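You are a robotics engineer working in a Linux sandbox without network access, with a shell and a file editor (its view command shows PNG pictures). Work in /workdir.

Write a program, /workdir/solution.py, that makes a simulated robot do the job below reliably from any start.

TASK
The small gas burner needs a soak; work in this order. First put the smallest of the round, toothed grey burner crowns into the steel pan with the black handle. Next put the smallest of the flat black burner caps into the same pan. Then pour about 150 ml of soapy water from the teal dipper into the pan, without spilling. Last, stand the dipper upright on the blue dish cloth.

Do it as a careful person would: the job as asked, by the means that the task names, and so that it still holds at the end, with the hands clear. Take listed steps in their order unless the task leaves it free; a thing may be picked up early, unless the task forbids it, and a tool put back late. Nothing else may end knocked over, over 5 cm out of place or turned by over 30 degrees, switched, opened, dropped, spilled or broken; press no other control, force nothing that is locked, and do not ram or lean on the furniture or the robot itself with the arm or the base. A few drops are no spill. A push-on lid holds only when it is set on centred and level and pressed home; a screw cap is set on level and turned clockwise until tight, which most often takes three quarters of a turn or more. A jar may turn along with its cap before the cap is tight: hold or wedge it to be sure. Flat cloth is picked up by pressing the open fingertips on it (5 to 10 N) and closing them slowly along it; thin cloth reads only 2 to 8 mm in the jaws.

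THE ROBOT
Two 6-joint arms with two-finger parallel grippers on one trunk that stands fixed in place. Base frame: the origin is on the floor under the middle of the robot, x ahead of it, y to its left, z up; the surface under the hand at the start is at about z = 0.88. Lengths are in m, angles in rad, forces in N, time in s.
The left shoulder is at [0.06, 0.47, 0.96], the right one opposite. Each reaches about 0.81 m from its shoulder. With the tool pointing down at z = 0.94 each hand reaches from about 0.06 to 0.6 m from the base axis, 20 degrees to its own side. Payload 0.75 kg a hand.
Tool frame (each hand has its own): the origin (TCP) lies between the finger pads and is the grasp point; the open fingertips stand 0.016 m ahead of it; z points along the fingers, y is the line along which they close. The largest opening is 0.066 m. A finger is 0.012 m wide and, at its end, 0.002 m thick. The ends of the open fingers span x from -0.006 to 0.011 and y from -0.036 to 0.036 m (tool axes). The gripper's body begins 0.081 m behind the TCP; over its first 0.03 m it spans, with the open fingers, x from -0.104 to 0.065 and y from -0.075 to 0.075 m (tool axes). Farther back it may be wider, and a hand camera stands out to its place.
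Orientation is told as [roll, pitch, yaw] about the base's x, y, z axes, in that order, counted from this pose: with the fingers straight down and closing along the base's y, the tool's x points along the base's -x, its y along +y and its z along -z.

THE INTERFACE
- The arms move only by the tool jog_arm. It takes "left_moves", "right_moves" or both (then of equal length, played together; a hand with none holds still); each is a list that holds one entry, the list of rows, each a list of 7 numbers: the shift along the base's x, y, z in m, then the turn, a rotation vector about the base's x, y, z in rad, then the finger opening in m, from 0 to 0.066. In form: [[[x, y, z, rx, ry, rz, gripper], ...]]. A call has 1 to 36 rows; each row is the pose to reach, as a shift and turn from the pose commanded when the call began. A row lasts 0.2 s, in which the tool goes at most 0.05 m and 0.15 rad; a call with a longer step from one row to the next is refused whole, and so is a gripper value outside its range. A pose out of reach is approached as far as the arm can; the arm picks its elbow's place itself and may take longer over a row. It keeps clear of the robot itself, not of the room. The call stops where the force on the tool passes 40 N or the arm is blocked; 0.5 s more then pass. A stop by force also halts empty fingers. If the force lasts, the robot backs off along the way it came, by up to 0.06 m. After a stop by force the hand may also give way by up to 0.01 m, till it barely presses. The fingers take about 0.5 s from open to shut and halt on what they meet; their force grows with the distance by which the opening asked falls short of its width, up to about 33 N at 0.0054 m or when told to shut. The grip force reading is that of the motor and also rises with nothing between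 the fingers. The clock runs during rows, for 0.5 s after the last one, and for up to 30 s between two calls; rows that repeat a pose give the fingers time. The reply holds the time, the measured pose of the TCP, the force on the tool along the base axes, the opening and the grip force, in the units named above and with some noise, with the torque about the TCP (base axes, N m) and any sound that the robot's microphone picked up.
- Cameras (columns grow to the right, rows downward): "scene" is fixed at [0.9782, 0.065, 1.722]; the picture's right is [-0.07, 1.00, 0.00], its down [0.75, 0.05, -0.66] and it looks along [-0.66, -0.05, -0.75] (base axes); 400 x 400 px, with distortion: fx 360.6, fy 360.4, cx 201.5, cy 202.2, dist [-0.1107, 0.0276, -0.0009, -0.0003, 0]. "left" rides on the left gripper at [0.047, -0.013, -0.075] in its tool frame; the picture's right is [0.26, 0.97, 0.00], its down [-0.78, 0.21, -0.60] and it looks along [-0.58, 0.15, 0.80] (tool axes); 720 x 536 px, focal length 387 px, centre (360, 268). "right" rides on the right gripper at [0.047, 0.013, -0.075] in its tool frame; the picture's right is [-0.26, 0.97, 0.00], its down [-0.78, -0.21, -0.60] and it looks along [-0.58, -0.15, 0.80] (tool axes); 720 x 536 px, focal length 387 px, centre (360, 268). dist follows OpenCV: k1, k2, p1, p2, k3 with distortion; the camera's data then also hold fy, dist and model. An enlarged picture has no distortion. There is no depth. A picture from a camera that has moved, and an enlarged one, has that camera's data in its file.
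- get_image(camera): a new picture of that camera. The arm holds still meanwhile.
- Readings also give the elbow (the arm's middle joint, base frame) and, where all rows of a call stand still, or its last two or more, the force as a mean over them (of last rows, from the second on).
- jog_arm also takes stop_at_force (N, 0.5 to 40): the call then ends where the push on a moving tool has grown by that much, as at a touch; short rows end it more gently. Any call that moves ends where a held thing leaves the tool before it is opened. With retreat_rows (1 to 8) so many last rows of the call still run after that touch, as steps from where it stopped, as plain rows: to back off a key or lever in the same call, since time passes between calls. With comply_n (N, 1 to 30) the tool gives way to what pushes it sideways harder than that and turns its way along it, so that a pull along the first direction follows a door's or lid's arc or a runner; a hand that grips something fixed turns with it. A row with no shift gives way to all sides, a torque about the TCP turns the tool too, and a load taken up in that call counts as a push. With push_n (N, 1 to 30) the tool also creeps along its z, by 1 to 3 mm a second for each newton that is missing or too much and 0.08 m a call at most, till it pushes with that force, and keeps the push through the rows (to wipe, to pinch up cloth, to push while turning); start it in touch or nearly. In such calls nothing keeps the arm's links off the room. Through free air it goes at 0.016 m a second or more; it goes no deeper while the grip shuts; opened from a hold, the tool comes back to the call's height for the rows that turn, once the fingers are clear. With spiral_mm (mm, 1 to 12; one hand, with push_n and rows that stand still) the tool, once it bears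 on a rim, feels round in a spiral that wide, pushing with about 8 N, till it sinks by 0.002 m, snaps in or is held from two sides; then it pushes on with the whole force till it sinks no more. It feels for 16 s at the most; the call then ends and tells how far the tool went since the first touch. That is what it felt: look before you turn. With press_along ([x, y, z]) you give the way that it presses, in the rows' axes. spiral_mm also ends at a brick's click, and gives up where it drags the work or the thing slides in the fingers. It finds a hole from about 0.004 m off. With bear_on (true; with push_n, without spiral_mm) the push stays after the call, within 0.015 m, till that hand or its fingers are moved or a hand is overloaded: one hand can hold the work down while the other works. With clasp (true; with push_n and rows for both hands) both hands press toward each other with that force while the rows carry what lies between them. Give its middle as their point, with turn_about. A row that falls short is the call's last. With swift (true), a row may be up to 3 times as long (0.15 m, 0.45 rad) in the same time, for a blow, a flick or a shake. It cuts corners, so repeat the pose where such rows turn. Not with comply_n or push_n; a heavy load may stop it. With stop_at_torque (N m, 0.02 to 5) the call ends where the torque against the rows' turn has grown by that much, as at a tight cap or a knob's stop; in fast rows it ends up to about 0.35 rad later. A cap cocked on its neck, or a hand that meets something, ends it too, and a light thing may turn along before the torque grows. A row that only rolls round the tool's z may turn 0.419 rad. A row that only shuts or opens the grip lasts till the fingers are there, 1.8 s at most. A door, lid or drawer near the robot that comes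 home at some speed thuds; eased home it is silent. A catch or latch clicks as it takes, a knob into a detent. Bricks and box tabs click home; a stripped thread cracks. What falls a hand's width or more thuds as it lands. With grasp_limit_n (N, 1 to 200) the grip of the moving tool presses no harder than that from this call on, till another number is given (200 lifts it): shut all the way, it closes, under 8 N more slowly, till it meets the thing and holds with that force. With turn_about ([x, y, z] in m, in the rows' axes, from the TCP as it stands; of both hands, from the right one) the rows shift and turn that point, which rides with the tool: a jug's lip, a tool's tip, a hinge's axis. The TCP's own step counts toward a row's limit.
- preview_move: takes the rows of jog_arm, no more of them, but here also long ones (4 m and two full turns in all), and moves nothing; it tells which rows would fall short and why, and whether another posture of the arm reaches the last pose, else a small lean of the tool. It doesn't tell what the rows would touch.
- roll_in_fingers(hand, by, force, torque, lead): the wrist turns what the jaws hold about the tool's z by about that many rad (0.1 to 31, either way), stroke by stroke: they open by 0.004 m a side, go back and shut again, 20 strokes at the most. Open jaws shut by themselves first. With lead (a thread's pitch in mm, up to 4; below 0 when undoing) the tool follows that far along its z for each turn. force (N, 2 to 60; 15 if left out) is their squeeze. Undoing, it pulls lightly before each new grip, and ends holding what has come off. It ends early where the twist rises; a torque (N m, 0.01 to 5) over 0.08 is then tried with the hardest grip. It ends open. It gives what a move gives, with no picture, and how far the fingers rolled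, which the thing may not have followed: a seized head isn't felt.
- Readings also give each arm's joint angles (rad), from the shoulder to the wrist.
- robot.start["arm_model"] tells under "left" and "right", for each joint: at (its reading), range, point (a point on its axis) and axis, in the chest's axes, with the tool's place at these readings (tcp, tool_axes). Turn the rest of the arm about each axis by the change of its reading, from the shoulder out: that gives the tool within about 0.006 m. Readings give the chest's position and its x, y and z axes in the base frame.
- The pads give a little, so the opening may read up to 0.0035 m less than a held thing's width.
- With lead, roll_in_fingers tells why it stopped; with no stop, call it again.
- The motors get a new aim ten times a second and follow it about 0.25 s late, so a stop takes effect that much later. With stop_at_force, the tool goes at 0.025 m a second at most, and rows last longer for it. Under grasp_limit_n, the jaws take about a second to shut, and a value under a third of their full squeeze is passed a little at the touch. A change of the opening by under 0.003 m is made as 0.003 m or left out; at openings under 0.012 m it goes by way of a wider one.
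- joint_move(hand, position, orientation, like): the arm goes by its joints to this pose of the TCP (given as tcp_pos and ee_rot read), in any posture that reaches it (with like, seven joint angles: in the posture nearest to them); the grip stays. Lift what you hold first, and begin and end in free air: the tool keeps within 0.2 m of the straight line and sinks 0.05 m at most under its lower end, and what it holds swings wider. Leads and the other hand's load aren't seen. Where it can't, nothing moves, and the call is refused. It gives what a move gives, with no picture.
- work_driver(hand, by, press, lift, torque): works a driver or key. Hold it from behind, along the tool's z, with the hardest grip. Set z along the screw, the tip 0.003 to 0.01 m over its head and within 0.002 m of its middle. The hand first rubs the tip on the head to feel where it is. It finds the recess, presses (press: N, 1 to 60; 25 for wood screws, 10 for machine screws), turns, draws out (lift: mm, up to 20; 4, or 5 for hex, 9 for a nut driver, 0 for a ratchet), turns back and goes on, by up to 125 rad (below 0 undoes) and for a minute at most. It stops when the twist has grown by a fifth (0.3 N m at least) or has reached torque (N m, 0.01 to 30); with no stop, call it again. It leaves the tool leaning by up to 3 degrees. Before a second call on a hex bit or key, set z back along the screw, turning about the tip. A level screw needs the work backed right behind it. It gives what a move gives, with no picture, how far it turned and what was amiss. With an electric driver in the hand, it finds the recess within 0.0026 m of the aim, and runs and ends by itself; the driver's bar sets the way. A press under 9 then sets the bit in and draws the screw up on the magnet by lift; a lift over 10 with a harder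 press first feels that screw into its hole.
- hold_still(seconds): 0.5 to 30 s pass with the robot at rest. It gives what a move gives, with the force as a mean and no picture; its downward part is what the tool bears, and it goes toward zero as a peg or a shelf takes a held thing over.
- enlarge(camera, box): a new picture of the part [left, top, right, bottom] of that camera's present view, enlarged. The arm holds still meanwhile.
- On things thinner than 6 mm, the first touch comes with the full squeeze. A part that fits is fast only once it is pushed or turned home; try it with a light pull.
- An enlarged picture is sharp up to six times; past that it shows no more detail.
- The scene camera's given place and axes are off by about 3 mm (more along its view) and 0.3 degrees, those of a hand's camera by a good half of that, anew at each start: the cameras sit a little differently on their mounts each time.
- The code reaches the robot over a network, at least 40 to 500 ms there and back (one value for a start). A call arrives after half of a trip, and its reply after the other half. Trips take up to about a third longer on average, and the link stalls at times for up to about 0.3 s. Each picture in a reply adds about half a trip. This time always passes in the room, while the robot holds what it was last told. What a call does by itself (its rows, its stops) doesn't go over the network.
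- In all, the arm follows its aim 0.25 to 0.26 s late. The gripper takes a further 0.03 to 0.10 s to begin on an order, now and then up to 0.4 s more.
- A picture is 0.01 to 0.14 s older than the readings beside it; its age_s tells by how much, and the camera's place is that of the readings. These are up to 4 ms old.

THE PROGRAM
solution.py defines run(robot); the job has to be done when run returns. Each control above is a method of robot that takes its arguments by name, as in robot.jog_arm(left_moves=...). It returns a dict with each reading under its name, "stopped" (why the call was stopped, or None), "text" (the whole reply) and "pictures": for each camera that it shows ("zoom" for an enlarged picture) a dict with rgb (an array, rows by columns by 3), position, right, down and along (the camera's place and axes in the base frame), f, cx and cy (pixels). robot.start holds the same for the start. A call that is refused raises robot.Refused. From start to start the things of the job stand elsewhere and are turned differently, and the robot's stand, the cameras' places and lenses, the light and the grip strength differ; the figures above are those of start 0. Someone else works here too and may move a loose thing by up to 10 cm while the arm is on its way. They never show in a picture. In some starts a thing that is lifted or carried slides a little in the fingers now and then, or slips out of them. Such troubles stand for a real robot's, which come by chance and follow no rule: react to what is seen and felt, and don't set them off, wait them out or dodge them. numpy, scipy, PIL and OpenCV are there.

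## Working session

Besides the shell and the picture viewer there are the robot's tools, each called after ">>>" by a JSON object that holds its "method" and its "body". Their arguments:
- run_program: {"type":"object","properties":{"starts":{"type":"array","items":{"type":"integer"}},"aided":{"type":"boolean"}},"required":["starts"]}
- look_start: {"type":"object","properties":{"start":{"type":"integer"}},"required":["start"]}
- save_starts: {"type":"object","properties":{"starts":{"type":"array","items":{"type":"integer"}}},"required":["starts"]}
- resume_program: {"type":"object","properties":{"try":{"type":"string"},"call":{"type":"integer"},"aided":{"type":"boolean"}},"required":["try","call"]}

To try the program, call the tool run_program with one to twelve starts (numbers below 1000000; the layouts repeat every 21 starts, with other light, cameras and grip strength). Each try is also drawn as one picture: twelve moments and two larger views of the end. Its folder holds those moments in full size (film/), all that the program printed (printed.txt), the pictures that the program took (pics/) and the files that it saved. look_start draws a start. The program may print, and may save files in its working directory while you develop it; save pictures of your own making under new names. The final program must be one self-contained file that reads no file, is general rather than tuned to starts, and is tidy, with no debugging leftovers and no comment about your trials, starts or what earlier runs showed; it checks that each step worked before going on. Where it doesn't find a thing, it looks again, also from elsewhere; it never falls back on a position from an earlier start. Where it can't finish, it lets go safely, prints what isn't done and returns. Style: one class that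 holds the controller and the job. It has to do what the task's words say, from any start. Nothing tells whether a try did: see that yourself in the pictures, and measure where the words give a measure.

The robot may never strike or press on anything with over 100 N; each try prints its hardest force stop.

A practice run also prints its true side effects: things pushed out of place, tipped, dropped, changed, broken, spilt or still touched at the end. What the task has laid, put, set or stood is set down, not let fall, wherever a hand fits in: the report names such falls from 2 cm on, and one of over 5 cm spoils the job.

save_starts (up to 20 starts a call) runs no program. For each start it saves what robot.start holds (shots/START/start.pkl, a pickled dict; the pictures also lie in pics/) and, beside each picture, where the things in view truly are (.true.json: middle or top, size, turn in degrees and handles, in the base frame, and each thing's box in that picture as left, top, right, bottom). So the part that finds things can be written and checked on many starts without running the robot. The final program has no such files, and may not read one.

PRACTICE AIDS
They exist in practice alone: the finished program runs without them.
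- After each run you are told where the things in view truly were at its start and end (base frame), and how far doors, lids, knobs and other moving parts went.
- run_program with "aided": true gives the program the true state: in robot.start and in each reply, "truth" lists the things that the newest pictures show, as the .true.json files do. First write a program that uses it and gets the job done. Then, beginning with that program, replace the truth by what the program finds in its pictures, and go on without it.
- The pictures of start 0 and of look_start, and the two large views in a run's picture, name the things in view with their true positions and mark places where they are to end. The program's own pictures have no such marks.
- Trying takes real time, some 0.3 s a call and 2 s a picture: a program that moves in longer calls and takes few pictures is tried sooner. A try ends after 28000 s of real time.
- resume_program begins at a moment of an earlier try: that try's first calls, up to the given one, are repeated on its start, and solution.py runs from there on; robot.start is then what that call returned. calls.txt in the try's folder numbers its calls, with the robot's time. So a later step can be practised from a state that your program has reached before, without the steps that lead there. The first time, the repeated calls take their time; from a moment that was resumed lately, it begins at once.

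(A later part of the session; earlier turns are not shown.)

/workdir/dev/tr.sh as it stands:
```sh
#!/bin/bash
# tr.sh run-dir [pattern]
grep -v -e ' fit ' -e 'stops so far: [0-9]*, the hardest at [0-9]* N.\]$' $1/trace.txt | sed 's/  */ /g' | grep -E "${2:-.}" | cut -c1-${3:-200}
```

```bash
cd /workdir; sed -n 450,880p solution.py
```

```text
        tool = pose(model['tcp'] + chest, Rotation.from_matrix(np.transpose(model['tool_axes'])).as_matrix())
        rotation = Rotation.from_euler('xyz', start[name + '_ee_rot']).as_matrix() @ TOOL_DOWN
        mount = inv(pose(start[name + '_tcp_pos'], rotation)) @ view_of(start['pictures'][name]).frame
        return Record(name=name, home=home, limits=limits.T, points=points + chest,
                      axes=axes / norm(axes, axis=1)[:, None], tool=tool, mount=mount,
                      offsets=np.zeros(6), shift=np.zeros(3), mount_shift=np.zeros(3), sights=[],
                      asked=None, sag=np.zeros(6), slack=np.zeros(6),
                      opening=OPEN, holding=None, taken=None, first_gap=None)

    def take_over(self, arm):
        """Aims the arm at its own readings, so that it is known what pose the rows of a call count from."""
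        start, arm.asked = self.robot.start, arm.angles
        with suppress(self.robot.Refused):
            self.note(self.robot.joint_move(hand=arm.name, position=start[arm.name + '_tcp_pos'],
                                            orientation=start[arm.name + '_ee_rot']))
        (arm.sag,), (play,) = give(arm, arm.angles[None])
        arm.slack = np.clip(arm.asked + arm.sag - arm.angles, -play, play)

    def note(self, reply):
        for arm in (self.left, self.right):
            arm.angles = np.delete(reply[arm.name + '_joint angles'], 2)
            arm.gap = reply[arm.name + '_finger_gap']
        return reply

    def tool(self, arm):
        return true_tool(arm, arm.angles)[0]

    def jog(self, arm, path):
        """One call through rows of joint angles, with the joints' sag and play made up for.
        False if the arm was stopped."""
        before, lag, (sags, plays) = arm.angles, arm.asked - arm.angles, give(arm, path)
        side, anchor, aims = np.clip(arm.slack / plays[0], -1, 1), arm.angles, [arm.asked]
        for angles, sag, play in zip(path, sags, plays):
            moved = np.abs(angles - anchor) > 0.002
            side = np.where(moved, np.sign(angles - anchor), side)
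            anchor = np.where(moved, angles, anchor)
            aim = angles + lag + (side * play - arm.slack) - (sag - arm.sag)
            aims.append(np.clip(aim, arm.limits[0] + 0.01, arm.limits[1] - 0.01))
        frames = chain(arm, np.array(aims + aims[-1:] * 2))[0]
        spins = turn_vector(frames[1:, :3, :3] @ frames[0, :3, :3].T)
        rows = np.c_[origin(frames[1:]) - origin(frames[0]), spins, np.full(len(spins), arm.opening)]
        reply = self.note(self.robot.jog_arm(**{arm.name + '_moves': [rows.tolist()]}))
        stopped = reply['stopped'] or 'out of reach' in reply['text']
        arm.asked = arm.angles if stopped else aims[-1]
        (sag,), (play,) = give(arm, arm.angles[None])
        stuck = np.clip(arm.slack + (arm.asked - arm.angles - lag) + (sag - arm.sag), -play, play)
        arm.slack = np.where((np.abs(arm.angles - before) > 0.002) & (not stopped), side * play, stuck)
        arm.sag = sag
        self.check_load(arm)
        return not stopped

    @staticmethod
    def check_load(arm):
        if arm.holding and arm.gap < 0.004:
            kind, arm.holding = arm.holding, None
            raise RuntimeError(f'the {kind.name} slipped out of the hand')

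    def glide(self, arm, path, speed):
        """Goes along a path of joint angles, easing in and out. False if the arm was stopped."""
        path = np.clip(np.vstack([arm.angles, path]), arm.limits[0] + 0.02, arm.limits[1] - 0.02)
        frames = chain(arm, path)[0]
        shifts = norm(np.diff(origin(frames), axis=0), axis=1)
        spins = norm(turn_vector(frames[1:, :3, :3] @ frames[:-1, :3, :3].transpose(0, 2, 1)), axis=1)
        way = np.r_[0, np.cumsum(np.maximum(shifts / 0.018, spins / 0.06) / speed + 1e-9)]
        calls = int(way[-1] // 32) + 1
        share = np.linspace(0, 1, int(way[-1] / calls) + 3)[1:]
        stops = (np.arange(calls)[:, None] + share ** 2 * (3 - 2 * share)) * way[-1] / calls
        return all(self.jog(arm, np.stack([np.interp(row, way, joint) for joint in path.T], -1)) for row in stops)

    def follow(self, arm, path, speed=1.0):
        """Goes to the end of a path. A stretched arm's own friction can stop it; it then goes on more slowly."""
        if margin(arm, path[-1]) < -0.15 or np.isnan(path).any():
            raise RuntimeError(f'the {arm.name} arm does not reach there')
        for slower in (1, 2, 3):
            if self.glide(arm, path, speed / slower):
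                return
            if arm.angles[2] > BENT_ELBOW:
                break
            path = path[np.argmin(norm(path - arm.angles, axis=1)):]
        raise RuntimeError(f'the {arm.name} arm was stopped')

    def move(self, arm, frame, speed=1.0, within=None):
        """Goes straight to the frame, and once or twice more if it comes to rest over `within` off it."""
        for _ in range(3):
            self.follow(arm, continuous(arm.angles[5], solve(arm, between(self.tool(arm), frame, 12))), speed)
            miss = inv(frame) @ self.tool(arm)
            if within is None or max(norm(origin(miss)), 0.1 * norm(turn_vector(miss[:3, :3]))) < within:
                return

    def lift(self, arm, shifts, speed, within=None):
        """Shifts the hand by the first of the shifts that the arm makes with ease."""
        lifted = pose(shifts) @ self.tool(arm)
        self.move(arm, lifted[np.argmax(np.minimum(margin(arm, solve(arm, lifted)), 0.08))], speed, within)

    def travel(self, arm, frame):
        """Goes to the frame by way of a height that clears everything on the table."""
        stops = [arm.angles]
        for end in (self.tool(arm), frame):
            lifts = np.linspace(max(0, TRAVEL_HEIGHT - end[2, 3]), 0, 8)
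            angles = solve(arm, pose(lifts[:, None] * UP) @ end)
            stops += list(angles[margin(arm, angles) > 0.05][:1])
        stops.append(solve(arm, frame)[0])
        self.follow(arm, np.vstack([np.linspace(a, b, 12) for a, b in zip(stops, stops[1:])]))

    @staticmethod
    def before(arm, frame, back):
        """The tool's frame `back` before the given one, pitched and twisted no more than the joints need."""
        changes = block(0, np.arange(10) * -0.05, np.arange(-5, 6) * 0.05)
        frames = frame @ pose(rotation=turn(changes @ HANDLE_ROTATION)) @ pose(-UP * back)
        score = 20 * np.minimum(margin(arm, solve(arm, frames)), 0.05) - norm(changes, axis=1)
        return frames[np.argmax(score)]

    def withdraw(self, arm):
        """Draws a hand that is down among the things back along its fingers."""
        if self.tool(arm)[2, 3] < 0.97 and arm.holding is not DIPPER:
            self.move(arm, self.before(arm, self.tool(arm), 0.1), 0.5)

    def grip(self, arm, opening):
        arm.opening, arm.holding = float(np.clip(opening, 0, OPEN)), None
        self.note(self.robot.jog_arm(**{arm.name + '_moves': [[[0, 0, 0, 0, 0, 0, arm.opening]] * 5]}))

    def grasp(self, arm, kind, place):
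        """Shuts the fingers on the thing that stands at the place."""
        self.grip(arm, 0)
        if abs(arm.gap - kind.gap) > 0.009:
            self.grip(arm, OPEN)
            raise RuntimeError(f'the fingers missed the {kind.name}')
        arm.holding, arm.taken, arm.first_gap = kind, place, arm.gap
        self.hold = inv(self.tool(arm)) @ place
        del self.places[kind.name]

    def wait(self, seconds):
        self.note(self.robot.hold_still(seconds=seconds))

    def park(self, arm):
        """Takes the hand out of the scene camera's way."""
        rest = pose([0.26, arm.points[1][1], 1.13], TOOL_DOWN)
        if arm.holding is DIPPER:
            self.carry(standing((0.4, 0.22), 2.4, CARRY_HEIGHT))
        elif norm(origin(self.tool(arm)) - origin(rest)) > 0.04:
            self.travel(arm, rest)

    def clearance(self, points, ignore=(), in_pan=False):
        """How far each cloud of points stays from the things on the table."""
        gaps = [np.ones(points.shape[:-1])]
        for name, frame in self.places.items():
            kind, local = KINDS[name], apply(inv(frame), points)
            if name in ignore:
                continue
            radius = norm(local[..., :2], axis=-1)
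            beside = kind.inside - radius if in_pan and kind is PAN else radius - kind.radius - 0.004
            above = local[..., 2] - kind.top
            inside = np.minimum(np.maximum(beside, above), 0)
            gaps.append(np.hypot(np.maximum(beside, 0), np.maximum(above, 0)) + inside)
            if kind.handle is not None:
                root, end = kind.handle
                along = np.clip((local[..., :1] - root[0]) / (end[0] - root[0]), 0, 1)
                gaps.append(norm(local - root - along * (end - root), axis=-1) - 0.012)
        return np.min(gaps, axis=(0, -1))

    # -------------------------------------------------------------- seeing

    def scene_view(self, picture):
        view = view_of(picture)
        view.frame = pose(self.scene_shift) @ view.frame
        for arm in (self.left, self.right):
            for part in hand_parts(arm.gap):
                cover(view, apply(self.tool(arm), part), 3)
        return view

    def overview(self):
        return self.scene_view(self.robot.get_image(camera='scene')['pictures']['scene'])

    def zoom(self, point, half):
        """An enlarged picture from the scene camera of what lies within `half` of the point."""
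        size = self.scene.rgb.shape[0]
        width = int(np.clip(2 * half / pixel_size(self.scene, point), size / 6, size))
        corner = np.clip(project(self.scene, point) - width / 2, 0, size - width).astype(int).tolist()
        reply = self.robot.enlarge(camera='scene', box=corner + [corner[0] + width, corner[1] + width])
        return self.scene_view(reply['pictures']['zoom'])

    def camera(self, arm):
        return self.tool(arm) @ pose(arm.mount_shift) @ arm.mount

    def hand_view(self, arm):
        view = view_of(self.robot.get_image(camera=arm.name)['pictures'][arm.name])
        view.frame = self.camera(arm)
        for side in (-1, 1):
            cover(view, apply(self.tool(arm), finger(arm.gap, side)), 12)
        return view

    def spot(self, view, kind, near, half, spread, height=TABLE):
        """The frame of the thing of this kind that the picture shows best within `half` of `near`, or None."""
        known, best, best_share = self.places.get(kind.name), None, kind.share
        lowered = Record(**{**vars(view), 'frame': pose(UP * (TABLE - height)) @ view.frame})
        guesses = []
        for place in candidates(lowered, kind, near, half)[:4]:
            direction, clear = (0.0, 1.0) if kind.handle is None else handle_direction(view, kind, place)
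            if clear > 0.4:
                guesses.append((onto_teeth(lowered, kind, place) if kind is CROWN else place, direction))
            elif known is not None and apart(known, pose(place)) < 0.025:
                guesses.append((place, yaw_of(known)))
        if known is not None and apart(known, pose(near)) < 0.01:
            guesses.append((origin(known), yaw_of(known)))
        for place, direction in guesses:
            frame, share = fit(view, kind, standing(place, direction, height), spread, 0.005)
            if kind.handle is None and (is_toothed(view, kind, frame) != kind.toothed
                                        or height == TABLE and not stands_free(view, frame)):
                continue
            if share > best_share:
                best, best_share = frame, share + 0.02
        return best

    def look_for(self, kind, near, half):
        """Looks with the scene camera; what it finds also serves the hands as a landmark."""
        size = 0.03 if kind.handle is None else 0.16
        view = self.zoom(np.r_[near[:2], TABLE + kind.top / 2], max(half, 0.03) + size)
        if self.left.holding:
            cover(view, apply(self.dipper(), DIPPER_BOWL), 3)
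        frame = self.spot(view, kind, near, half, (0.01, 0.01, 1e-6, 1e-6, 1e-6, 0.05))
        if frame is not None:
            mark = self.marks.get(kind.name)
            if mark is None or norm(mark.place - origin(frame)) > 0.004:
                self.marks[kind.name] = Record(place=origin(frame), error=0.004 if kind is CROWN else 0.002)
            self.places[kind.name] = frame
        return frame is not None

    def has_left(self, kind, place, within):
        """Whether the thing was last seen over `within` off the place; for the dipper, a turn counts too."""
        now = self.places[kind.name]
        return apart(place, now) > within or kind is DIPPER and abs(wrap(yaw_of(now) - yaw_of(place))) > 0.15

    def check_place(self, kind, within):
        """Breaks off if the scene camera shows that the thing has been moved."""
        place = self.places[kind.name]
        if self.look_for(kind, origin(place), 0.12) and self.has_left(kind, place, within):
            raise RuntimeError(f'the {kind.name} is not where it was')
        self.places[kind.name] = place

    def find(self, kind):
        """Finds a thing wherever it stands: at its last place, in the whole scene, and else with a hand."""
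        known = self.places.get(kind.name)
        if known is not None and self.look_for(kind, origin(known), 0.02):
            return
        self.park(self.left)
        self.park(self.right)
        everywhere = np.array([0.5, 0, TABLE]), 0.6
        for middle, half in (everywhere if known is None else (origin(known), 0.2), everywhere):
            places = candidates(self.overview(), kind, middle, half)
            places = [place for place in places if 0.17 < place[0] < 0.75 and not self.in_pan(place, kind)]
            if any(self.look_for(kind, place, kind.radius) for place in places[:8]):
                return
        arm = self.left if kind is DIPPER else self.right
        places = arm.points[1] + np.vstack([reach * heading(np.sign(-arm.points[1][1]) * np.array([0.1, 0.5, 0.9, 1.2]))
                                            for reach in (0.3, 0.48)])
        likeliest = origin(self.places.get(kind.name, self.places.get('pan', pose(middle))))
        for place in sorted(places * [1, 1, 0] + UP * TABLE, key=lambda place: norm(place - likeliest)):
            if self.peer(arm, place, 0.22) and self.sight(arm, kind, place, 0.15):
                return
        if kind.handle is None:
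            self.places.pop(kind.name, None)
        raise RuntimeError(f'the {kind.name} is nowhere to be seen')

    def in_pan(self, place, kind):
        return kind is not PAN and 'pan' in self.places and norm((place - origin(self.places['pan']))[:2]) < PAN.radius

    def peer(self, arm, point, distance, twist=0.0, lean=0.2):
        """Brings the hand where its camera sees the point between the fingertips. False if it cannot."""
        outward = bearing(arm.points[1], point)
        leans = lean + np.arange(0, 0.7, 0.1)
        rotations = turn(UP * outward) @ turn(leans[:, None] * [0, -1, 0]) @ turn(UP * twist) @ TOOL_DOWN
        frames = pose(point - rotations @ [0.03 - 0.4 * distance, 0, distance], rotations)
        good = margin(arm, solve(arm, frames)) > 0.1
        if good.any():
            self.travel(arm, frames[np.argmax(good)])
        return good.any()

    def sight(self, arm, kind, near=None, half=0.12):
        """Looks for a thing with the hand's camera, and learns from it how the arm's readings err."""
        sure = len(arm.sights) >= 3
        tilt = 0.02 if sure or kind is CROWN else 0.07
        spread = (0.01, 0.01, 0.004 if sure else 0.015, tilt, tilt, 0.05)
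        view = self.hand_view(arm)
        frame = self.spot(view, kind, origin(self.places[kind.name]) if near is None else near, half, spread)
        if frame is None or self.in_pan(origin(frame), kind):
            return False
        mark = self.marks.get(kind.name)
        if mark is None or norm((mark.place - origin(frame))[:2]) > (0.012 if sure else 0.06):
            mark = self.marks[kind.name] = Record(place=origin(standing(origin(frame))), error=0.03)
        seen = inv(view.frame) @ frame
        arm.sights.append(Record(angles=arm.angles, seen=seen, mark=mark, kind=kind))
        self.calibrate(arm)
        frame = self.camera(arm) @ seen
        self.places[kind.name] = standing(origin(frame), yaw_of(frame), (frame[2, 3] + TABLE) / 2)
        return True

    @staticmethod
    def calibrate(arm):
        """Fits the offsets of the arm's joints, foot and camera to all that its camera has seen."""
        marks = list({id(sight.mark): sight.mark for sight in arm.sights}.values())
        which = [[id(mark) for mark in marks].index(id(sight.mark)) for sight in arm.sights]
        angles, seen = (np.array([getattr(sight, key) for sight in arm.sights]) for key in ('angles', 'seen'))
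        middles = np.array([pose(UP * sight.kind.height) for sight in arm.sights])
        errors = 0.001 + 0.004 * norm(origin(seen), axis=1)[:, None]
        tilt_errors = np.array([[sight.kind.tilt_error] for sight in arm.sights])
        spread = np.r_[0.015, 0.015, 0.015, 0.05, 0.05, 0.02, 0.01, 0.01, 0.004, [0.0015] * 3]

        def cost(x):
            arm.offsets, arm.shift, arm.mount_shift = np.split(x[:12] * spread, [6, 9])
            places = np.array([mark.place + np.r_[shift * mark.error, 0]
                               for mark, shift in zip(marks, x[12:].reshape(-1, 2))])
            found = true_tool(arm, angles) @ pose(arm.mount_shift) @ arm.mount @ seen @ middles
            misses = (origin(found) - origin(middles) - places[which]) / errors
            return np.r_[x, misses.ravel(), (found[:, :2, 2] / tilt_errors).ravel()]

        cost(least_squares(cost, np.zeros(12 + 2 * len(marks)), loss='soft_l1', f_scale=1.5).x)

    def learn_arm(self, arm, kind, distance):
        """Looks at a thing from three sides, so that the arm's error is known before the hand goes near."""
        for twist, lean, more in ((0.0, 0.2, 0.05), (1.1, 0.4, 0.0), (-1.1, 0.1, 0.02)):
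            if self.peer(arm, origin(self.places[kind.name]) + UP * kind.height, distance + more, twist, lean):
                self.sight(arm, kind)

    def range_scene(self):
        """Corrects the scene camera's distance by the size at which it shows the standing dipper."""
        if not self.look_for(DIPPER, origin(self.places['dipper']), 0.02):
            return
        place = self.places['dipper']
        view = self.zoom(origin(place) + UP * 0.05, 0.115)
        frame, share = fit(view, DIPPER, place, (0.02, 0.02, 0.02, 1e-6, 1e-6, 0.02), 0.003)
        if share > 0.6:
            self.scene_shift = self.scene_shift + origin(place) - origin(frame)
            self.marks.clear()

    def see_cloth(self):
        """The places where the blue cloth's middle may lie by what the scene camera shows of it, if it shows any."""
        view, step = self.overview(), 0.004
        cover(view, apply(self.dipper() if self.left.holding else self.places['dipper'], DIPPER_BOWL), 2)
        cover(view, apply(self.places['pan'], rings((PAN.radius, 0), (PAN.radius, PAN.top))), 2)
        cells = level_grid((0.55, 0), TABLE, 0.55, step)
        colours, free = sample(view.rgb, project(view, cells)), sample(view.free, project(view, cells))
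        shade = colours.mean(2) * free
        white = np.median(colours[shade > np.percentile(shade[shade > 0], 60)], axis=0)
        red, green, blue = np.moveaxis(colours / white, 2, 0)
        bluish = (red < 0.72 * blue) & (red > 0.45 * blue) & (green < 0.93 * blue) & (blue > 0.3)
        votes = np.float32(free * np.where(bluish, 1, -0.3 * (red > 0.5)))
        around, yaws = level_grid((0, 0), 0, 0.148, step), np.arange(16) * np.pi / 32
        squares = [np.float32(np.abs(around @ turn(UP * yaw)).max(-1) < CLOTH_SIDE / 2) for yaw in yaws]
        score = np.max([cv2.filter2D(votes, -1, square / square.sum()) for square in squares], axis=0)
        return cells[score > max(score.max() - 0.005, 0.15)]

    def find_cloth(self):
        places = self.see_cloth()
        if not len(places) or np.ptp(places, axis=0).max() > 0.03:
            self.park(self.left)
            self.park(self.right)
            places = self.see_cloth()
        if not len(places):
            raise RuntimeError('the cloth is nowhere to be seen')
        return places.mean(0)

    # -------------------------------------------------------------- crown and cap

    def plan_pinch(self, kind):
        """The tool's frame for taking a part from the table, with level fingertips clear of its neighbours."""
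        arm, place = self.right, origin(self.places[kind.name])
        yaws, pitches, _ = block(np.arange(-12, 12) * np.pi / 12, np.arange(-5, 6) * 0.125, 0).T
        rotations = turn(yaws[:, None] * UP) @ turn(pitches[:, None] * [0, 1, 0]) @ TOOL_DOWN
        lowest = np.sign(-rotations[:, 2, 0].round(3))
        tips = np.c_[0.002 + 0.004 * lowest, 0 * lowest, 0 * lowest + 0.016]
        frames = pose(place + UP * kind.tips, rotations) @ pose(-tips)
        angles = solve(arm, frames)
        reach = np.minimum(margin(arm, angles), margin(arm, solve(arm, pose(UP * 0.11) @ frames)))
        room = self.clearance(apply(frames, HAND), ignore=[kind.name])
        score = 30 * np.minimum(room, 0.03) + 3 * np.minimum(reach, 0.2) - np.abs(np.abs(pitches) - PINCH_PITCH)
        score -= 0.05 * np.abs(np.nan_to_num(angles[:, 5])) + 0.5 * (pitches < 0)
        best = np.argmax(np.where(reach > 0.03, score, -np.inf))
        if reach[best] <= 0.03 or room[best] < -0.003:
            raise RuntimeError(f'the hand cannot get at the {kind.name}')
        return inv(pose(place)) @ frames[best]

    def close_in(self, arm, kind, aim, backs):
        """Goes down to a thing step by step, seeing after each step that it is still there."""
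        self.travel(arm, aim(self.places[kind.name], backs[0]))
        for back in backs:
            place = self.places[kind.name]
            self.move(arm, aim(place, back), 0.5, 0.003)
            seen = self.sight(arm, kind) or self.look_for(kind, origin(place), 0.02)
            if not seen or self.has_left(kind, place, 0.015):
                raise RuntimeError(f'the {kind.name} is not where it was')

    def pick(self, kind):
        """Takes the part and lifts it just off the table."""
        arm = self.right
        self.grip(arm, OPEN)
        self.find(PAN)
        self.find(kind)
        if self.peer(arm, origin(self.places[kind.name]), 0.18):
            self.sight(arm, kind)
        pinch = self.plan_pinch(kind)

        def aim(place, back=0.0):
            return pose(origin(place) + UP * back) @ pinch

        self.close_in(arm, kind, aim, (0.11, 0.06, kind.top + 0.012 - kind.tips))
        place = self.places[kind.name]
        self.move(arm, aim(place, kind.top + 0.008 - kind.tips), 0.3, 0.0012)
        with suppress(RuntimeError):
            self.move(arm, aim(place), 0.3)
            if self.tool(arm)[2, 3] - aim(place)[2, 3] > kind.shortfall:
                self.move(arm, aim(place), 0.3)
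        self.grasp(arm, kind, standing(origin(self.tool(arm) @ inv(pinch))))
        pan = self.places['pan']
        away = max(0, 0.145 - apart(pan, place)) * heading(bearing(origin(pan), origin(place)))
        self.lift(arm, UP * SKIM_HEIGHT + np.array([[1], [0.5], [0]]) * away, 0.6)

    def load(self):
        """Points of the right hand's fingers and of the part in them, in the tool's frame."""
        kind = self.right.holding
        part = rings((kind.radius, kind.rim), (0.01, 0), count=24)
        return np.vstack([fingers(self.right.gap + LETTING_GO), apply(self.hold, part)])

    def room_for_load(self, frames):
        """How far the right hand and its part stay from the things, whether they are outside the pan or in it."""
        points = apply(frames, self.load())
        return np.minimum(np.maximum(self.clearance(points), self.clearance(points, in_pan=True)),
                          self.clearance(apply(frames, PALM)))

    def low_way(self, goal):
        """Joint angles that turn the hand and take it to the goal, with its part no higher than the things
        in the way demand, for a part that slips should not fall far. Also returns how many of them stay low."""
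```

```bash
cd /workdir; sed -n 880,1330p solution.py
```

```text
        in the way demand, for a part that slips should not fall far. Also returns how many of them stay low."""
        arm, end = self.right, solve(self.right, goal)[0]
        if np.isnan(end).any():
            raise RuntimeError('the right arm does not reach there')
        stops = [arm.angles, np.r_[arm.angles[:5], end[5]], end]
        frames = true_tool(arm, np.vstack([np.linspace(a, b, 25) for a, b in zip(stops, stops[1:])]))
        frames[:, 2, 3] += TABLE - apply(frames, self.load())[..., 2].min(1)
        heights = np.arange(SKIM_HEIGHT, 0.14, 0.005)[:, None]
        tight = self.room_for_load(pose(heights * UP)[:, None] @ frames) < 0.017
        heights = maximum_filter1d(np.maximum(tight * (heights + 0.005), SKIM_HEIGHT).max(0), 5)
        path = np.vstack([solve(arm, pose(heights[:, None] * UP) @ frames), end])
        reached = margin(arm, path) > -0.02
        return continuous(arm.angles[5], path[reached]), np.argmax(np.r_[heights, 1][reached] > SKIM_HEIGHT + 0.012)

    def plan_setting(self, kind):
        """The tool's frame for letting a part go low in the pan. The crown goes in the middle and the cap is leant
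        on it, so that the water gets under both. The hand leans, so that its widening fingers pass the rim."""
        arm, pan = self.right, origin(self.places['pan']) * [1, 1, 0]
        outward = bearing(arm.points[1], pan)
        spins, leans, _ = block(outward + np.arange(-11, 12) * np.pi / 12, np.arange(10) * 0.075, 0).T
        rotations = turn((spins[:, None] + np.pi) * UP) @ turn(leans[:, None] * [0, 1, 0]) @ TOOL_DOWN
        turned = pose(-rotations @ origin(self.hold) * [1, 1, 0], rotations)
        turned[:, 2, 3] = TABLE + PAN.floor - apply(turned, self.load())[..., 2].min(1)
        offsets, heights, _ = block(np.arange(9) * 0.004, (0.003, 0.008, 0.014, 0.021), 0).T
        spots = offsets[:, None, None] * heading(spins) + heights[:, None, None] * UP
        frames = (pose(pan + spots) @ turned).reshape(-1, 4, 4)
        parts = frames @ self.hold
        stretch = norm(apply(frames @ inv(arm.tool), arm.points[4:5])[:, 0] - arm.points[1], axis=1)
        score = 3 * np.minimum(self.room_for_load(frames), 0.002) - np.maximum(stretch - EASY_REACH, 0)
        score += 0.03 * parts[:, 2, 2] - parts[:, 2, 3] - 0.1 * stretch
        if 'crown' in self.places:
            score -= 2 * np.abs(norm((origin(parts) - origin(self.places['crown']))[:, :2], axis=1) - LEANING)
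        else:
            score -= 0.4 * norm((origin(parts) - pan)[:, :2], axis=1)
        for batch in np.array_split(frames[np.argsort(-score)], 40):
            reach = np.minimum(margin(arm, solve(arm, batch)), margin(arm, solve(arm, self.over_pan(batch))))
            if reach.max() > 0.08:
                return batch[np.argmax(reach > 0.08)]
        raise RuntimeError('the hand cannot get into the pan')

    def over_pan(self, setting):
        return pose(UP * 0.1 + 0.03 * heading(bearing(origin(self.places['pan']), self.right.points[1]))) @ setting

    def set_in_pan(self, kind):
        """Carries the part up to the pan, over its rim and down into it, and lets it go there."""
        arm, setting = self.right, self.plan_setting(kind)
        to_middle = (origin(self.places['pan']) - origin(setting @ self.hold)) * [1, 1, 0]
        path, low = self.low_way(pose(0.7 * to_middle + UP * 0.02) @ setting)
        self.follow(arm, path[:max(low, 1)], 1.4)
        if kind is CAP and arm.gap < arm.first_gap - 0.00035:
            raise RuntimeError('the cap has slid to its rounded edge')
        self.check_place(PAN, 0.006)
        self.follow(arm, path[low:])
        self.move(arm, pose(UP * 0.015) @ setting, 0.5, 0.002)
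        self.move(arm, setting, 0.3, 0.003)
        if self.tool(arm)[2, 3] - setting[2, 3] > 0.018:
            raise RuntimeError(f'the {kind.name} does not get down into the pan')
        self.places[kind.name] = standing(origin(self.tool(arm) @ self.hold), height=TABLE + PAN.floor)
        self.grip(arm, arm.gap + LETTING_GO)
        self.move(arm, self.over_pan(setting), 0.4)

    def put_back(self):
        """Sets the part in the right hand down where it was taken from."""
        arm, place = self.right, self.right.taken @ inv(self.hold)
        self.follow(arm, self.low_way(pose(UP * SKIM_HEIGHT) @ place)[0])
        self.move(arm, pose(UP * 0.002) @ place, 0.3)
        self.places[arm.holding.name] = arm.taken
        self.grip(arm, OPEN)

    def lies_in_pan(self, kind):
        """Looks into the pan for the part, from another side if need be."""
        arm, expected = self.right, self.places.pop(kind.name, None)
        self.grip(arm, OPEN)
        for twist in (0.0, 1.2, -1.2):
            if self.peer(arm, origin(self.places['pan']), 0.2, twist, 0.15):
                self.sight(arm, PAN)
                pan, spread = origin(self.places['pan']), (0.01, 0.01, 0.008, 0.15, 0.15, 0.05)
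                frame = self.spot(self.hand_view(arm), kind, pan, 0.045, spread, TABLE + PAN.floor)
                if frame is not None and self.in_pan(origin(frame), kind):
                    seen = standing(origin(frame), height=TABLE + PAN.floor)
                    self.places[kind.name] = seen if expected is None or apart(expected, seen) > 0.008 else expected
                    return True
        return False

    def put_in_pan(self, kind):
        if self.right.holding is not kind:
            if kind.name not in self.places and self.lies_in_pan(kind):
                return
            self.pick(kind)
        self.set_in_pan(kind)
        if not self.lies_in_pan(kind):
            raise RuntimeError(f'the {kind.name} is not to be seen in the pan')

    # -------------------------------------------------------------- the dipper

    def ease(self, places):
        """How readily the hand takes and lifts the dipper at each of the places; below zero it cannot."""
        arm, grips = self.left, places @ HANDLE_GRIP
        reach = np.minimum(margin(arm, solve(arm, grips)), margin(arm, solve(arm, pose(UP * SKIM_HEIGHT) @ grips)))
        hand = apply(grips, HAND)
        room = self.clearance(hand, ignore=['dipper', 'crown', 'cap'])
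        return np.minimum(reach - 0.03, 10 * np.minimum(room - 0.005, BARE_DEPTH + 0.03 - hand[..., 0].max(-1)))

    def plan_swing(self):
        """A grip on the handle from above, and the least turn and shift on the table that make the dipper easy
        to take. The latter are given as changes of its frame."""
        arm, place, share = self.left, self.places['dipper'], np.linspace(0, 1, 12)[:, None]
        inward = heading(bearing(origin(place), arm.points[1]) - yaw_of(place))
        spins, pulls, _ = block(np.arange(-8, 9) * 0.3, (0, 0.03, 0.06), 0).T
        ways = np.array([pose(share * pull * inward, turn(share * spin * UP)) for spin, pull in zip(spins, pulls)])
        body = apply(place @ ways, DIPPER_BODY)
        score = 10 * np.minimum(self.ease(place @ ways[:, -1]), 0.2) - 0.3 * np.abs(spins) - 5 * pulls
        score += 100 * np.minimum(self.clearance(body, ignore=['dipper', 'crown', 'cap']).min(1), 0.012)
        score -= 100 * np.maximum(body[..., 0].max((1, 2)) - max(body[0, 0, :, 0].max(), BARE_DEPTH), 0)
        score -= 100 * np.maximum(TABLE_EDGE + 0.05 - origin(place @ ways[:, -1])[:, 0], 0)
        way = ways[np.argmax(score)]
        flips, leans, _ = block((0, np.pi), np.arange(-4, 5) * 0.1, 0).T
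        grips = pose(SWING_GRIP, turn(leans[:, None] * [0, 1, 0]) @ turn(flips[:, None] * UP) @ TOOL_DOWN)
        frames = np.concatenate([[pose(UP * 0.06) @ place], place @ way]) @ grips[:, None]
        angles = solve(arm, frames).reshape(len(grips), -1, 6)
        reach = margin(arm, continuous(angles[:, :1, 5], angles)).min(1)
        best = np.argmax(np.minimum(reach, 0.25) - 0.2 * np.abs(leans))
        if reach[best] < 0:
            raise RuntimeError('the hand cannot get at the dipper')
        return grips[best], way

    def swing_dipper(self):
        """Turns a dipper whose handle points an awkward way, without lifting it."""
        arm, (grip, way) = self.left, self.plan_swing()
        self.close_in(arm, DIPPER, lambda place, back: pose(UP * back) @ place @ grip, (0.06, 0.035))
        place = self.places['dipper']
        self.move(arm, place @ grip, 0.4, 0.002)
        self.grip(arm, 0)
        try:
            if abs(arm.gap - DIPPER.gap) < 0.009:
                self.follow(arm, continuous(arm.angles[5], solve(arm, pose(UP * 0.001) @ place @ way @ grip)), 0.3)
        finally:
            self.grip(arm, OPEN)
        self.places['dipper'] = place @ way[-1]
        self.lift(arm, UP * np.array([[0.06], [0.04]]), 0.5)
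        self.find(DIPPER)

    def take_dipper(self):
        """Takes the dipper by its handle and lifts it just off the table."""
        arm = self.left

        def aim(place, back):
            return self.before(arm, place @ HANDLE_GRIP, back)

        self.park(self.right)
        self.grip(arm, OPEN)
        self.find(PAN)
        self.find(DIPPER)
        if len(arm.sights) < 3:
            self.learn_arm(arm, DIPPER, 0.17)
        if self.ease(self.places['dipper'][None])[0] < 0:
            self.swing_dipper()
        self.close_in(arm, DIPPER, aim, (0.13, 0.085))
        place = self.places['dipper']
        for back in (0.045, 0.0):
            self.move(arm, aim(place, back), 0.4, 0.002)
            self.check_place(DIPPER, 0.012)
        self.grasp(arm, DIPPER, self.places['dipper'])
        self.watch_dipper()
        inward = heading(bearing(origin(self.tool(arm)), arm.points[1]))
        self.lift(arm, UP * 0.028 + np.arange(4)[:, None] * 0.015 * inward, 0.15, 0.006)
        self.hold = self.hold @ pose(GRIPPED, turn([0, -0.06, 0])) @ pose(-GRIPPED)
        self.watch_dipper()

    def dipper(self):
        return self.tool(self.left) @ self.hold

    def watch_dipper(self):
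        """Sees how the dipper hangs in the hand. Returns the picture, or None if it does not show that."""
        expected = self.dipper()
        view = self.zoom(apply(expected, np.array([[0.02, 0, 0.055]]))[0], 0.115)
        for slip in sorted(block(0, np.arange(-1, 5) * -0.1, (-0.08, 0, 0.08)), key=norm):
            guess = expected @ pose(BEARING, turn(slip)) @ pose(-BEARING)
            frame, share = fit(view, DIPPER, guess, (0.004, 0.004, 0.004, 0.06, 0.06, 0.04), 0.008, GRIPPED)
            if share > 0.28:
                self.hold = inv(self.tool(self.left)) @ frame
                return view
        return None

    def dipper_load(self):
        """Points of the dipper and of the hand that holds it, in the dipper's frame."""
        return np.vstack([DIPPER_BODY, apply(inv(self.hold), HAND[::3])])

    def room_for(self, frames):
        """The left arm's joint angles with the dipper at the frames, and how far it then stays from the pan."""
        angles = solve(self.left, frames @ inv(self.hold)).reshape(*frames.shape[:-2], 6)
        return angles, self.clearance(apply(frames, self.dipper_load()), ignore=['crown', 'cap'])

    def bring(self, frames, speed):
        """Takes the dipper through the frames, and rights it if the fingers tell that it has slid meanwhile."""
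        arm, gap = self.left, self.left.gap
        self.follow(arm, continuous(arm.angles[5], solve(arm, frames @ inv(self.hold))), speed)
        if abs(arm.gap - gap) > 0.0015:
            self.steady(frames[-1])

    def steady(self, frame, within=0.003):
        """Brings the dipper itself to a frame near by, however it now hangs in the hand."""
        self.watch_dipper()
        self.move(self.left, frame @ inv(self.hold), 0.3, within)

    def raised(self, frames, first, last):
        """Lifts ways of the dipper off the table, from the first height to the last one, and between them no higher
        than the things in the way demand, for a dipper that slips should not fall far."""
        points, heights = apply(frames, self.dipper_load()), np.full(frames.shape[:2], TABLE + SKIM_HEIGHT)
        for height in np.arange(TABLE + SKIM_HEIGHT, CARRY_HEIGHT, 0.008):
            tight = self.clearance(points + UP * height, ignore=['crown', 'cap']) < 0.012
            heights[tight] = height + 0.008
        depths = points[..., 0].max(-1)
        heights[(depths > BARE_DEPTH) & (depths > depths[:, :1] + 0.003)] = CARRY_HEIGHT
        heights = maximum_filter1d(heights, 3)
        heights = np.c_[np.full(len(heights), first), heights, np.full(len(heights), last)]
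        heights = np.minimum(np.maximum.accumulate(heights, 1), np.maximum.accumulate(heights[:, ::-1], 1)[:, ::-1])
        return pose(heights[:, 1:, None] * UP) @ np.concatenate([frames, frames[:, -1:]], 1)

    def plan_carry(self, goal):
        """The level dipper's frames on a short, low way to the goal that the wrist can follow, or None."""
        arm, now = self.left, self.dipper()
        start, share = np.r_[origin(now)[:2], 0, yaw_of(now)], np.linspace(0, 1, 15)[1:, None]
        ways, spin = [], wrap(yaw_of(goal) - yaw_of(now))
        for spin in (spin, spin - 2 * np.pi * np.sign(spin)):
            end = np.r_[origin(goal)[:2], 0, start[3] + spin]
            for x, gone, turned in block((-0.1, -0.05, 0, 0.05), (0, 0.25, 0.5), (0, 0.25, 0.5, 0.75, 1)):
                stops = [start, start + (end - start) * [gone, gone, 0, turned] + [x, 0, 0, 0], end]
                ways.append(np.vstack([start] + [a + share * (b - a) for a, b in zip(stops, stops[1:])]))
        ways = np.array(ways)
        frames = pose(ways[..., :3], turn(ways[..., 3].reshape(-1, 1) * UP).reshape(*ways.shape[:2], 3, 3))
        frames = self.raised(frames, now[2, 3], goal[2, 3])
        angles, room = self.room_for(frames)
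        reach, bend = margin(arm, continuous(arm.angles[5], angles)), np.nan_to_num(angles[..., 2])
        score = 10 * np.minimum(reach, 0.12) + 60 * np.minimum(room, 0.012) + np.minimum(bend, 1)
        score += 10 * np.minimum(frames[..., 0, 3], TABLE_EDGE + 0.06)
        steps = norm(np.diff(apply(frames, DIPPER_BODY[::16]), axis=1), axis=-1).max(-1)
        effort = (steps * (1 + 30 * (frames[:, 1:, 2, 3] - TABLE - SKIM_HEIGHT))).sum(1)
        best = np.argmax(score.min(1) + score.mean(1) - effort)
        return frames[best] if reach[best].min() > -0.02 and room[best].min() > 0 else None

    def carry(self, goal):
        """Carries the dipper to the goal in legs, seeing between them that the hold and the way are still good."""
        self.check_hold()
        frames = self.plan_carry(goal)
        if frames is None:
            self.rest_dipper()
            raise RuntimeError('there is no way to carry the dipper')
        heights = frames[:, 2, 3]
        low, risen = np.argmax(heights > heights[0] + 0.01), np.argmax(heights > heights.max() - 0.01) + 1
        for leg in np.split(frames, [low // 2, low, risen, (risen + len(frames)) // 2]):
            if len(leg) and norm(leg[-1] - self.dipper()) > 0.01:
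                self.check_place(PAN, 0.012)
                self.bring(leg, 0.6)
                self.watch_dipper()
                self.check_hold()
                if apply(self.dipper(), DIPPER_BOWL)[:, 2].min() < leg[-1, 2, 3] - 0.008:
                    self.steady(leg[-1])

    def check_hold(self):
        """Sets the dipper down, to be taken anew, if it is near the table and has slid far toward the fingertips."""
        if self.left.gap > self.left.first_gap + 0.003 and self.dipper()[2, 3] < TABLE + 0.04 and self.rest_dipper():
            raise RuntimeError('the dipper slid in the hand')

    def rest_dipper(self):
        """Sets the dipper down right where it is. False if there is no room for it on the table."""
        place = standing(origin(self.dipper()), yaw_of(self.dipper()))
        room = self.room_for(place[None])[1][0] > 0.003 and TABLE_EDGE + 0.03 < place[0, 3] < BARE_DEPTH
        if room:
            self.set_down(place)
        return room

    def pouring(self, azimuth, tilts):
        """The dipper's frames with its foot just over the pan, tilted to its spout."""
        tilts = np.atleast_1d(tilts)
        heights = TABLE + PAN.top + np.interp(tilts, (0, DRY_TILT), (0.02, 0.012))
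        feet = origin(self.places['pan']) * [1, 1, 0] - FOOT_BEHIND * heading(azimuth) + heights[:, None] * UP
        return pose(feet, turn(UP * (azimuth + np.pi / 2)) @ turn(tilts[:, None] * [1, 0, 0])) @ pose(-DIPPER_FOOT)

    def plan_pour(self):
        """The direction to pour in: free of the pan's handle, easy on the arm and open to the scene camera."""
        azimuths = np.radians(np.arange(-40, 111, 10))
        angles, room = self.room_for(np.array([self.pouring(azimuth, np.arange(7) * 0.11) for azimuth in azimuths]))
        camera = bearing(origin(self.places['pan']), origin(self.scene.frame))
        score = 10 * np.minimum(margin(self.left, angles), 0.2) + 200 * np.minimum(room, 0.008)
        score = (score + 3 * np.minimum(np.nan_to_num(angles[..., 2]), 1.35)).min(1)
        score += 1.5 * np.minimum(np.abs(wrap(azimuths + np.pi / 2 - camera)), 1.0) - 0.1 * np.abs(azimuths - 0.4)
        for blind in self.blind:
            score -= np.abs(azimuths - blind) < 0.3
        return azimuths[np.argmax(score)]

    def hover(self, azimuth):
        """Holds the dipper level over the pan, and sees that the pan is still there."""
        level = self.pouring(azimuth, 0)[0]
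        if apart(self.dipper(), level) > 0.02:
            self.carry(level)
        self.steady(level)
        self.check_place(PAN, 0.006)

    def gauge(self, azimuth):
        """Millilitres in the level dipper, read from the water's edge on its far wall."""
        for _ in range(3):
            self.wait(2.0)
            view = self.watch_dipper()
            if view is not None:
                line = water_line(view, self.dipper())
                if np.isfinite(line).sum() >= 12:
                    return water_below(0, UP * np.nanpercentile(line, 30))
        self.blind.append(azimuth)
        raise RuntimeError('the water in the dipper is not to be seen')

    def tilt_for(self, kept):
        """The tilt at which so many millilitres stay in the dipper."""
        tilts = np.linspace(1.3, 0.05, 126)
        return np.interp(kept - self.held_back, [water_below(tilt, DIPPER_LIP) for tilt in tilts], tilts)

    def tip(self, azimuth, dry, tilt):
        """Tips the dipper to the tilt, slowly from where it is still `dry`, lets it run off and rights it."""
        self.bring(self.pouring(azimuth, np.linspace(0, dry, 8)), 0.5)
        self.steady(self.pouring(azimuth, dry)[0])
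        self.check_place(PAN, 0.006)
        self.bring(self.pouring(azimuth, np.linspace(dry, tilt, 8)), 0.1)
        self.wait(6.0)
        self.watch_dipper()
        self.tipped = np.arcsin(self.dipper()[2, 1])
        self.bring(self.pouring(azimuth, np.linspace(tilt, dry, 8)), 0.5)
        self.wait(2.0)
        self.bring(self.pouring(azimuth, np.linspace(dry, 0, 8)), 0.5)

    def pour(self):
        """Pours a little less than is wanted, measures what has left the dipper and makes up the rest."""
        if not self.left.holding:
            self.take_dipper()
        else:
            self.find(PAN)
        azimuth = self.plan_pour()
        for _ in range(TRIES):
            self.hover(azimuth)
            water = self.gauge(azimuth)
            self.full = self.full or water
            self.poured = self.full - water
            if self.poured > WANTED_ML - 14:
                return
            if self.tipped:
                self.held_back = np.clip(water - water_below(self.tipped, DIPPER_LIP), HELD_BACK - 50, HELD_BACK + 50)
            tilt = self.tilt_for(self.full - WANTED_ML + 3)
            self.tip(azimuth, max(self.tilt_for(water) - 0.08, DRY_TILT), tilt)
        raise RuntimeError('the water does not run as it should')

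    def plan_standing(self, cloth):
        """The dipper's frame on the cloth, near its middle, where the arm reaches it well and clear of the pan."""
        x, y, yaws = block((-0.03, 0), (-0.03, -0.015, 0, 0.015, 0.03), np.radians(np.arange(120, 241, 10))).T
        frames = pose(cloth + np.c_[x, y, 0 * x], turn(yaws[:, None] * UP))
        angles, room = self.room_for(frames[:, None] @ pose(np.array([0, 0.05, 0.12])[:, None] * UP))
        score = 2 * np.minimum(margin(self.left, angles), 0.6).min(1) + 100 * np.minimum(room, 0.025).min(1)
        return frames[np.argmax(score - 0.3 * np.abs(yaws - 2.6) - 20 * np.hypot(x, y))]

    def set_down(self, goal):
        """Lowers the dipper from just over the goal till it stands, and lets it go."""
        arm = self.left

        def lower(height, speed, within=None):
            self.move(arm, self.before(arm, pose(UP * height) @ goal @ inv(self.hold), 0), speed, within)
            self.watch_dipper()

        self.watch_dipper()
        for height in (0.02, 0.006):
            lower(height, 0.3, 0.004)
        for _ in range(2):
            with suppress(RuntimeError):
                lower(-0.001, 0.12)
            if self.dipper()[2, 3] < TABLE + 0.005:
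                break
        self.places['dipper'] = standing(origin(self.dipper()), yaw_of(self.dipper()))
        self.grip(arm, OPEN)
        self.withdraw(arm)

    def stand_dipper(self):
        if not self.left.holding:
            self.take_dipper()
        cloth = self.find_cloth()
        goal = self.plan_standing(cloth)
        self.carry(pose(UP * 0.05) @ goal)
        places = self.see_cloth()
        if len(places) and norm(places - cloth, axis=1).min() > 0.025:
            raise RuntimeError('the cloth is not where it was')
        self.set_down(goal)
        self.park(self.left)
        self.find(DIPPER)
        if np.abs(self.find_cloth() - origin(self.places['dipper'])).max() > 0.045:
            raise RuntimeError('the dipper does not stand on the cloth')

    # -------------------------------------------------------------- the job

    def survey(self):
        """Finds the things of the job and learns how the right arm's readings err."""
        self.find(DIPPER)
        self.range_scene()
        for kind in (DIPPER, PAN, CAP, CROWN):
            self.find(kind)
        self.learn_arm(self.right, CAP, 0.15)
        if self.peer(self.right, origin(self.places['pan']), 0.2, 0.0, 0.15):
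            self.sight(self.right, PAN)

    def draw_back(self):
        """Frees the right hand and takes both hands out of the way."""
        if self.right.holding:
            self.put_back()
        for arm in (self.right, self.left):
            self.withdraw(arm)
            self.park(arm)

    def persist(self, step):
        """Does a step. Where it goes wrong, the hands draw back and it begins anew from what is then seen."""
        for tries_left in reversed(range(TRIES)):
            try:
                return step()
            except (RuntimeError, self.robot.Refused) as trouble:
                if not tries_left:
                    raise
                print(f'Trying again: {trouble}.')
            with suppress(RuntimeError, self.robot.Refused):
                self.draw_back()

    def let_go(self):
        """Puts what the hands hold back where it was taken from, and takes them clear."""
        if self.left.holding:
            self.carry(pose(UP * 0.04) @ self.left.taken)
            self.set_down(self.left.taken)
        self.draw_back()

    def run(self):
        steps = [('find the things', self.survey),
                 ('put the crown into the pan', lambda: self.put_in_pan(CROWN)),
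                 ('put the cap into the pan', lambda: self.put_in_pan(CAP)),
                 ('pour the water', self.pour),
                 ('stand the dipper on the cloth', self.stand_dipper)]
        try:
            while steps:
                self.persist(steps[0][1])
                del steps[0]
            print(f'Done; about {self.poured:.0f} ml were poured.')
        except (RuntimeError, self.robot.Refused) as trouble:
            with suppress(RuntimeError, self.robot.Refused):
                self.persist(self.let_go)
            left_over = ', '.join(name for name, _ in steps)
            print(f'Gave up, as {trouble}; {self.poured:.0f} ml were poured. Not done: {left_over}.')


def run(robot):
    Soak(robot).run()
```

```bash
cd /workdir; python - <<'E'
import re,ast,collections
src=open('solution.py').read()
tree=ast.parse(src)
names=collections.Counter(re.findall(r'[A-Za-z_][A-Za-z_0-9]*',src))
defs=[n.name for n in ast.walk(tree) if isinstance(n,(ast.FunctionDef,ast.ClassDef))]
print([d for d in defs if names[d]<2])
print([t.id for n in tree.body if isinstance(n,ast.Assign) for t in n.targets if isinstance(t,ast.Name) and names[t.id]<2])
for f in ast.walk(tree):
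    if isinstance(f,ast.FunctionDef):
        st={n.id for n in ast.walk(f) if isinstance(n,ast.Name) and isinstance(n.ctx,ast.Store)}|{a.arg for a in f.args.args}
        ld={n.id for n in ast.walk(f) if isinstance(n,ast.Name) and isinstance(n.ctx,ast.Load)}
        u=st-ld-{'_','self'}
        if u: print(f.name,u)
E
cd dev; ./tr.sh ../runs/044_start174 watch_dipper 160 | head -50; ls ../runs | tail -12
```

```text
['__init__']
[]
plan_setting {'kind'}
 [46-46 t108 c0.1] watch_dipper() -> view D <[0.2825 0.3201 0.8782] y-80 l0.9> tiltxy [-0.8 -0.2] true tilt 0 yaw -79.0 foot [0.88, 0.971] low 0.8774 dH [ 2.5 7
 [48-48 t112 c0.0] watch_dipper() -> view D <[0.2838 0.3162 0.9017] y-80 l1.9> tiltxy [ 1.9 -0.2] true tilt 3 yaw -79.0 foot [0.9, 1.005] low 0.8998 dH [ 1.2 6.
 [52-52 t126 c0.1] watch_dipper() -> view D <[0.2993 0.2419 0.9048] y-165 l1.1> tiltxy [ 1. -0.5] true tilt 1 yaw -165.0 foot [0.904, 1.0] low 0.9037 dH [3.4 6.
 [56-56 t139 c0.1] watch_dipper() -> view D <[0.3249 0.1594 0.9024] y109 l1.2> tiltxy [1.2 0.2] true tilt 1 yaw 111.0 foot [0.901, 0.995] low 0.9012 dH [8.1 6.5
 [59-59 t143 c0.1] watch_dipper() -> view D <[0.334 0.1345 0.9719] y111 l0.4> tiltxy [-0.4 -0. ] true tilt 1 yaw 112.0 foot [0.968, 1.064] low 0.9715 dH [4.6 6.
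 [62-62 t147 c0.1] watch_dipper() -> view D <[0.3537 0.0737 0.9639] y110 l0.7> tiltxy [0.7 0.3] true tilt 0 yaw 111.0 foot [0.964, 1.055] low 0.9632 dH [5.3 5.8
 [65-65 t151 c0.1] watch_dipper() -> view D <[0.3689 0.0166 0.9739] y110 l0.3> tiltxy [-0.3 -0. ] true tilt 1 yaw 111.0 foot [0.971, 1.067] low 0.9736 dH [5.3 6
 [66-66 t151 c0.1] watch_dipper() -> view D <[0.3688 0.0166 0.9739] y110 l0.3> tiltxy [-0.3 -0. ] true tilt 1 yaw 111.0 foot [0.971, 1.067] low 0.9736 dH [5.4 6
 [70-70 t157 c0.1] watch_dipper() -> view D <[0.3665 0.0189 0.9737] y110 l0.2> tiltxy [0.1 0.1] true tilt 1 yaw 111.0 foot [0.972, 1.066] low 0.9735 dH [6.1 5.9
 [72-72 t161 c0.1] watch_dipper() -> view D <[0.3743 0.0192 0.9793] y111 l17.9> tiltxy [ 0.1 17.9] true tilt 18 yaw 112.0 foot [0.951, 1.09] low 0.9622 dH [6.8 
 [78-78 t182 c0.1] watch_dipper() -> view D <[0.3762 0.0236 0.9871] y109 l26.8> tiltxy [ 1.3 26.8] true tilt 27 yaw 111.0 foot [0.946, 1.108] low 0.9619 dH [ 7.
 [82-82 t192 c0.1] watch_dipper() -> view D <[0.3692 0.0174 0.9743] y110 l0.5> tiltxy [-0.5 -0.1] true tilt 1 yaw 111.0 foot [0.97, 1.067] low 0.9739 dH [7.4 6.
 [86-86 t198 c0.1] watch_dipper() -> view D <[0.3682 0.0188 0.9729] y110 l0.3> tiltxy [-0.2 -0.2] true tilt 1 yaw 112.0 foot [0.97, 1.066] low 0.9727 dH [7.1 7.
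 [88-88 t202 c0.1] watch_dipper() -> view D <[0.3739 0.0184 0.9824] y111 l22.3> tiltxy [ 0.7 22.3] true tilt 23 yaw 113.0 foot [0.948, 1.097] low 0.9612 dH [7.2
 [93-93 t218 c0.1] watch_dipper() -> view D <[0.3749 0.0195 0.9921] y109 l29.5> tiltxy [-0.8 29.5] true tilt 30 yaw 112.0 foot [0.948, 1.11] low 0.9646 dH [ 8.3
 [97-97 t229 c0.1] watch_dipper() -> view D <[0.3679 0.0182 0.974 ] y109 l0.6> tiltxy [-0.1 0.6] true tilt 1 yaw 112.0 foot [0.97, 1.067] low 0.9733 dH [8.8 7. 
 [101-101 t234 c0.1] watch_dipper() -> view D <[0.3677 0.0186 0.9723] y110 l0.2> tiltxy [ 0.1 -0.2] true tilt 1 yaw 112.0 foot [0.97, 1.064] low 0.9721 dH [8.7 
 [105-105 t239 c0.0] watch_dipper() -> view D <[0.3878 0.0331 0.9717] y113 l0.1> tiltxy [-0.1 -0.1] true tilt 1 yaw 115.0 foot [0.97, 1.064] low 0.9716 dH [8.6 
 [108-108 t243 c0.1] watch_dipper() -> view D <[0.4065 0.0476 1.0001] y115 l0.3> tiltxy [-0.3 -0.1] true tilt 1 yaw 118.0 foot [0.997, 1.093] low 0.9998 dH [9.3
 [111-111 t248 c0.1] watch_dipper() -> view D <[0.5184 0.1336 0.9965] y134 l0.3> tiltxy [ 0.3 -0.2] true tilt 0 yaw 136.0 foot [0.997, 1.089] low 0.9962 dH [4.1
 [114-114 t254 c0.1] watch_dipper() -> view D <[0.6365 0.2206 0.9347] y151 l0.6> tiltxy [-0.6 -0.1] true tilt 1 yaw 152.0 foot [0.931, 1.025] low 0.9341 dH [5.2
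 [116-116 t254 c0.1] watch_dipper() -> view D <[0.6367 0.2205 0.9345] y152 l0.6> tiltxy [-0.6 -0.2] true tilt 1 yaw 152.0 foot [0.93, 1.025] low 0.9339 dH [3.6 
 [118-118 t258 c0.1] watch_dipper() -> view D <[0.6332 0.22 0.8989] y150 l0.3> tiltxy [0.3 0.1] true tilt 1 yaw 149.0 foot [0.896, 0.99] low 0.8986 dH [3.2 4.3 
 [120-120 t261 c0.1] watch_dipper() -> view D <[0.6335 0.2204 0.8843] y150 l0.1> tiltxy [0.1 0. ] true tilt 1 yaw 150.0 foot [0.883, 0.975] low 0.8841 dH [3.9 5
 [122-122 t264 c0.1] watch_dipper() -> view D <[0.6346 0.2196 0.8818] y150 l0.2> tiltxy [-0.1 -0.2] true tilt 1 yaw 150.0 foot [0.88, 0.973] low 0.8816 dH [3.6 
038_start171
039_start164
040_start164
041_start164
042_start164
043_start167
044_start169
044_start174
044_start181
044_start185
044_start186
044_start188
```

```bash
cd /workdir; sed -i 's/def plan_setting(self, kind):/def plan_setting(self):/; s/self.plan_setting(kind)/self.plan_setting()/' dev/main.py; grep -n "plan_setting" dev/main.py dev/harness.py; cp dev/main.py solution.py; python -c "import solution"; rm -rf __pycache__
```

```text
dev/main.py:894:    def plan_setting(self):
dev/main.py:925:        arm, setting = self.right, self.plan_setting()
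dev/harness.py:65:for n in ['plan_pinch','plan_setting','pick','set_in_pan','take_dipper','pour','stand_dipper','set_down','plan_pour','plan_standing','find','survey','put_in_pan','hover']: trace(n)
```

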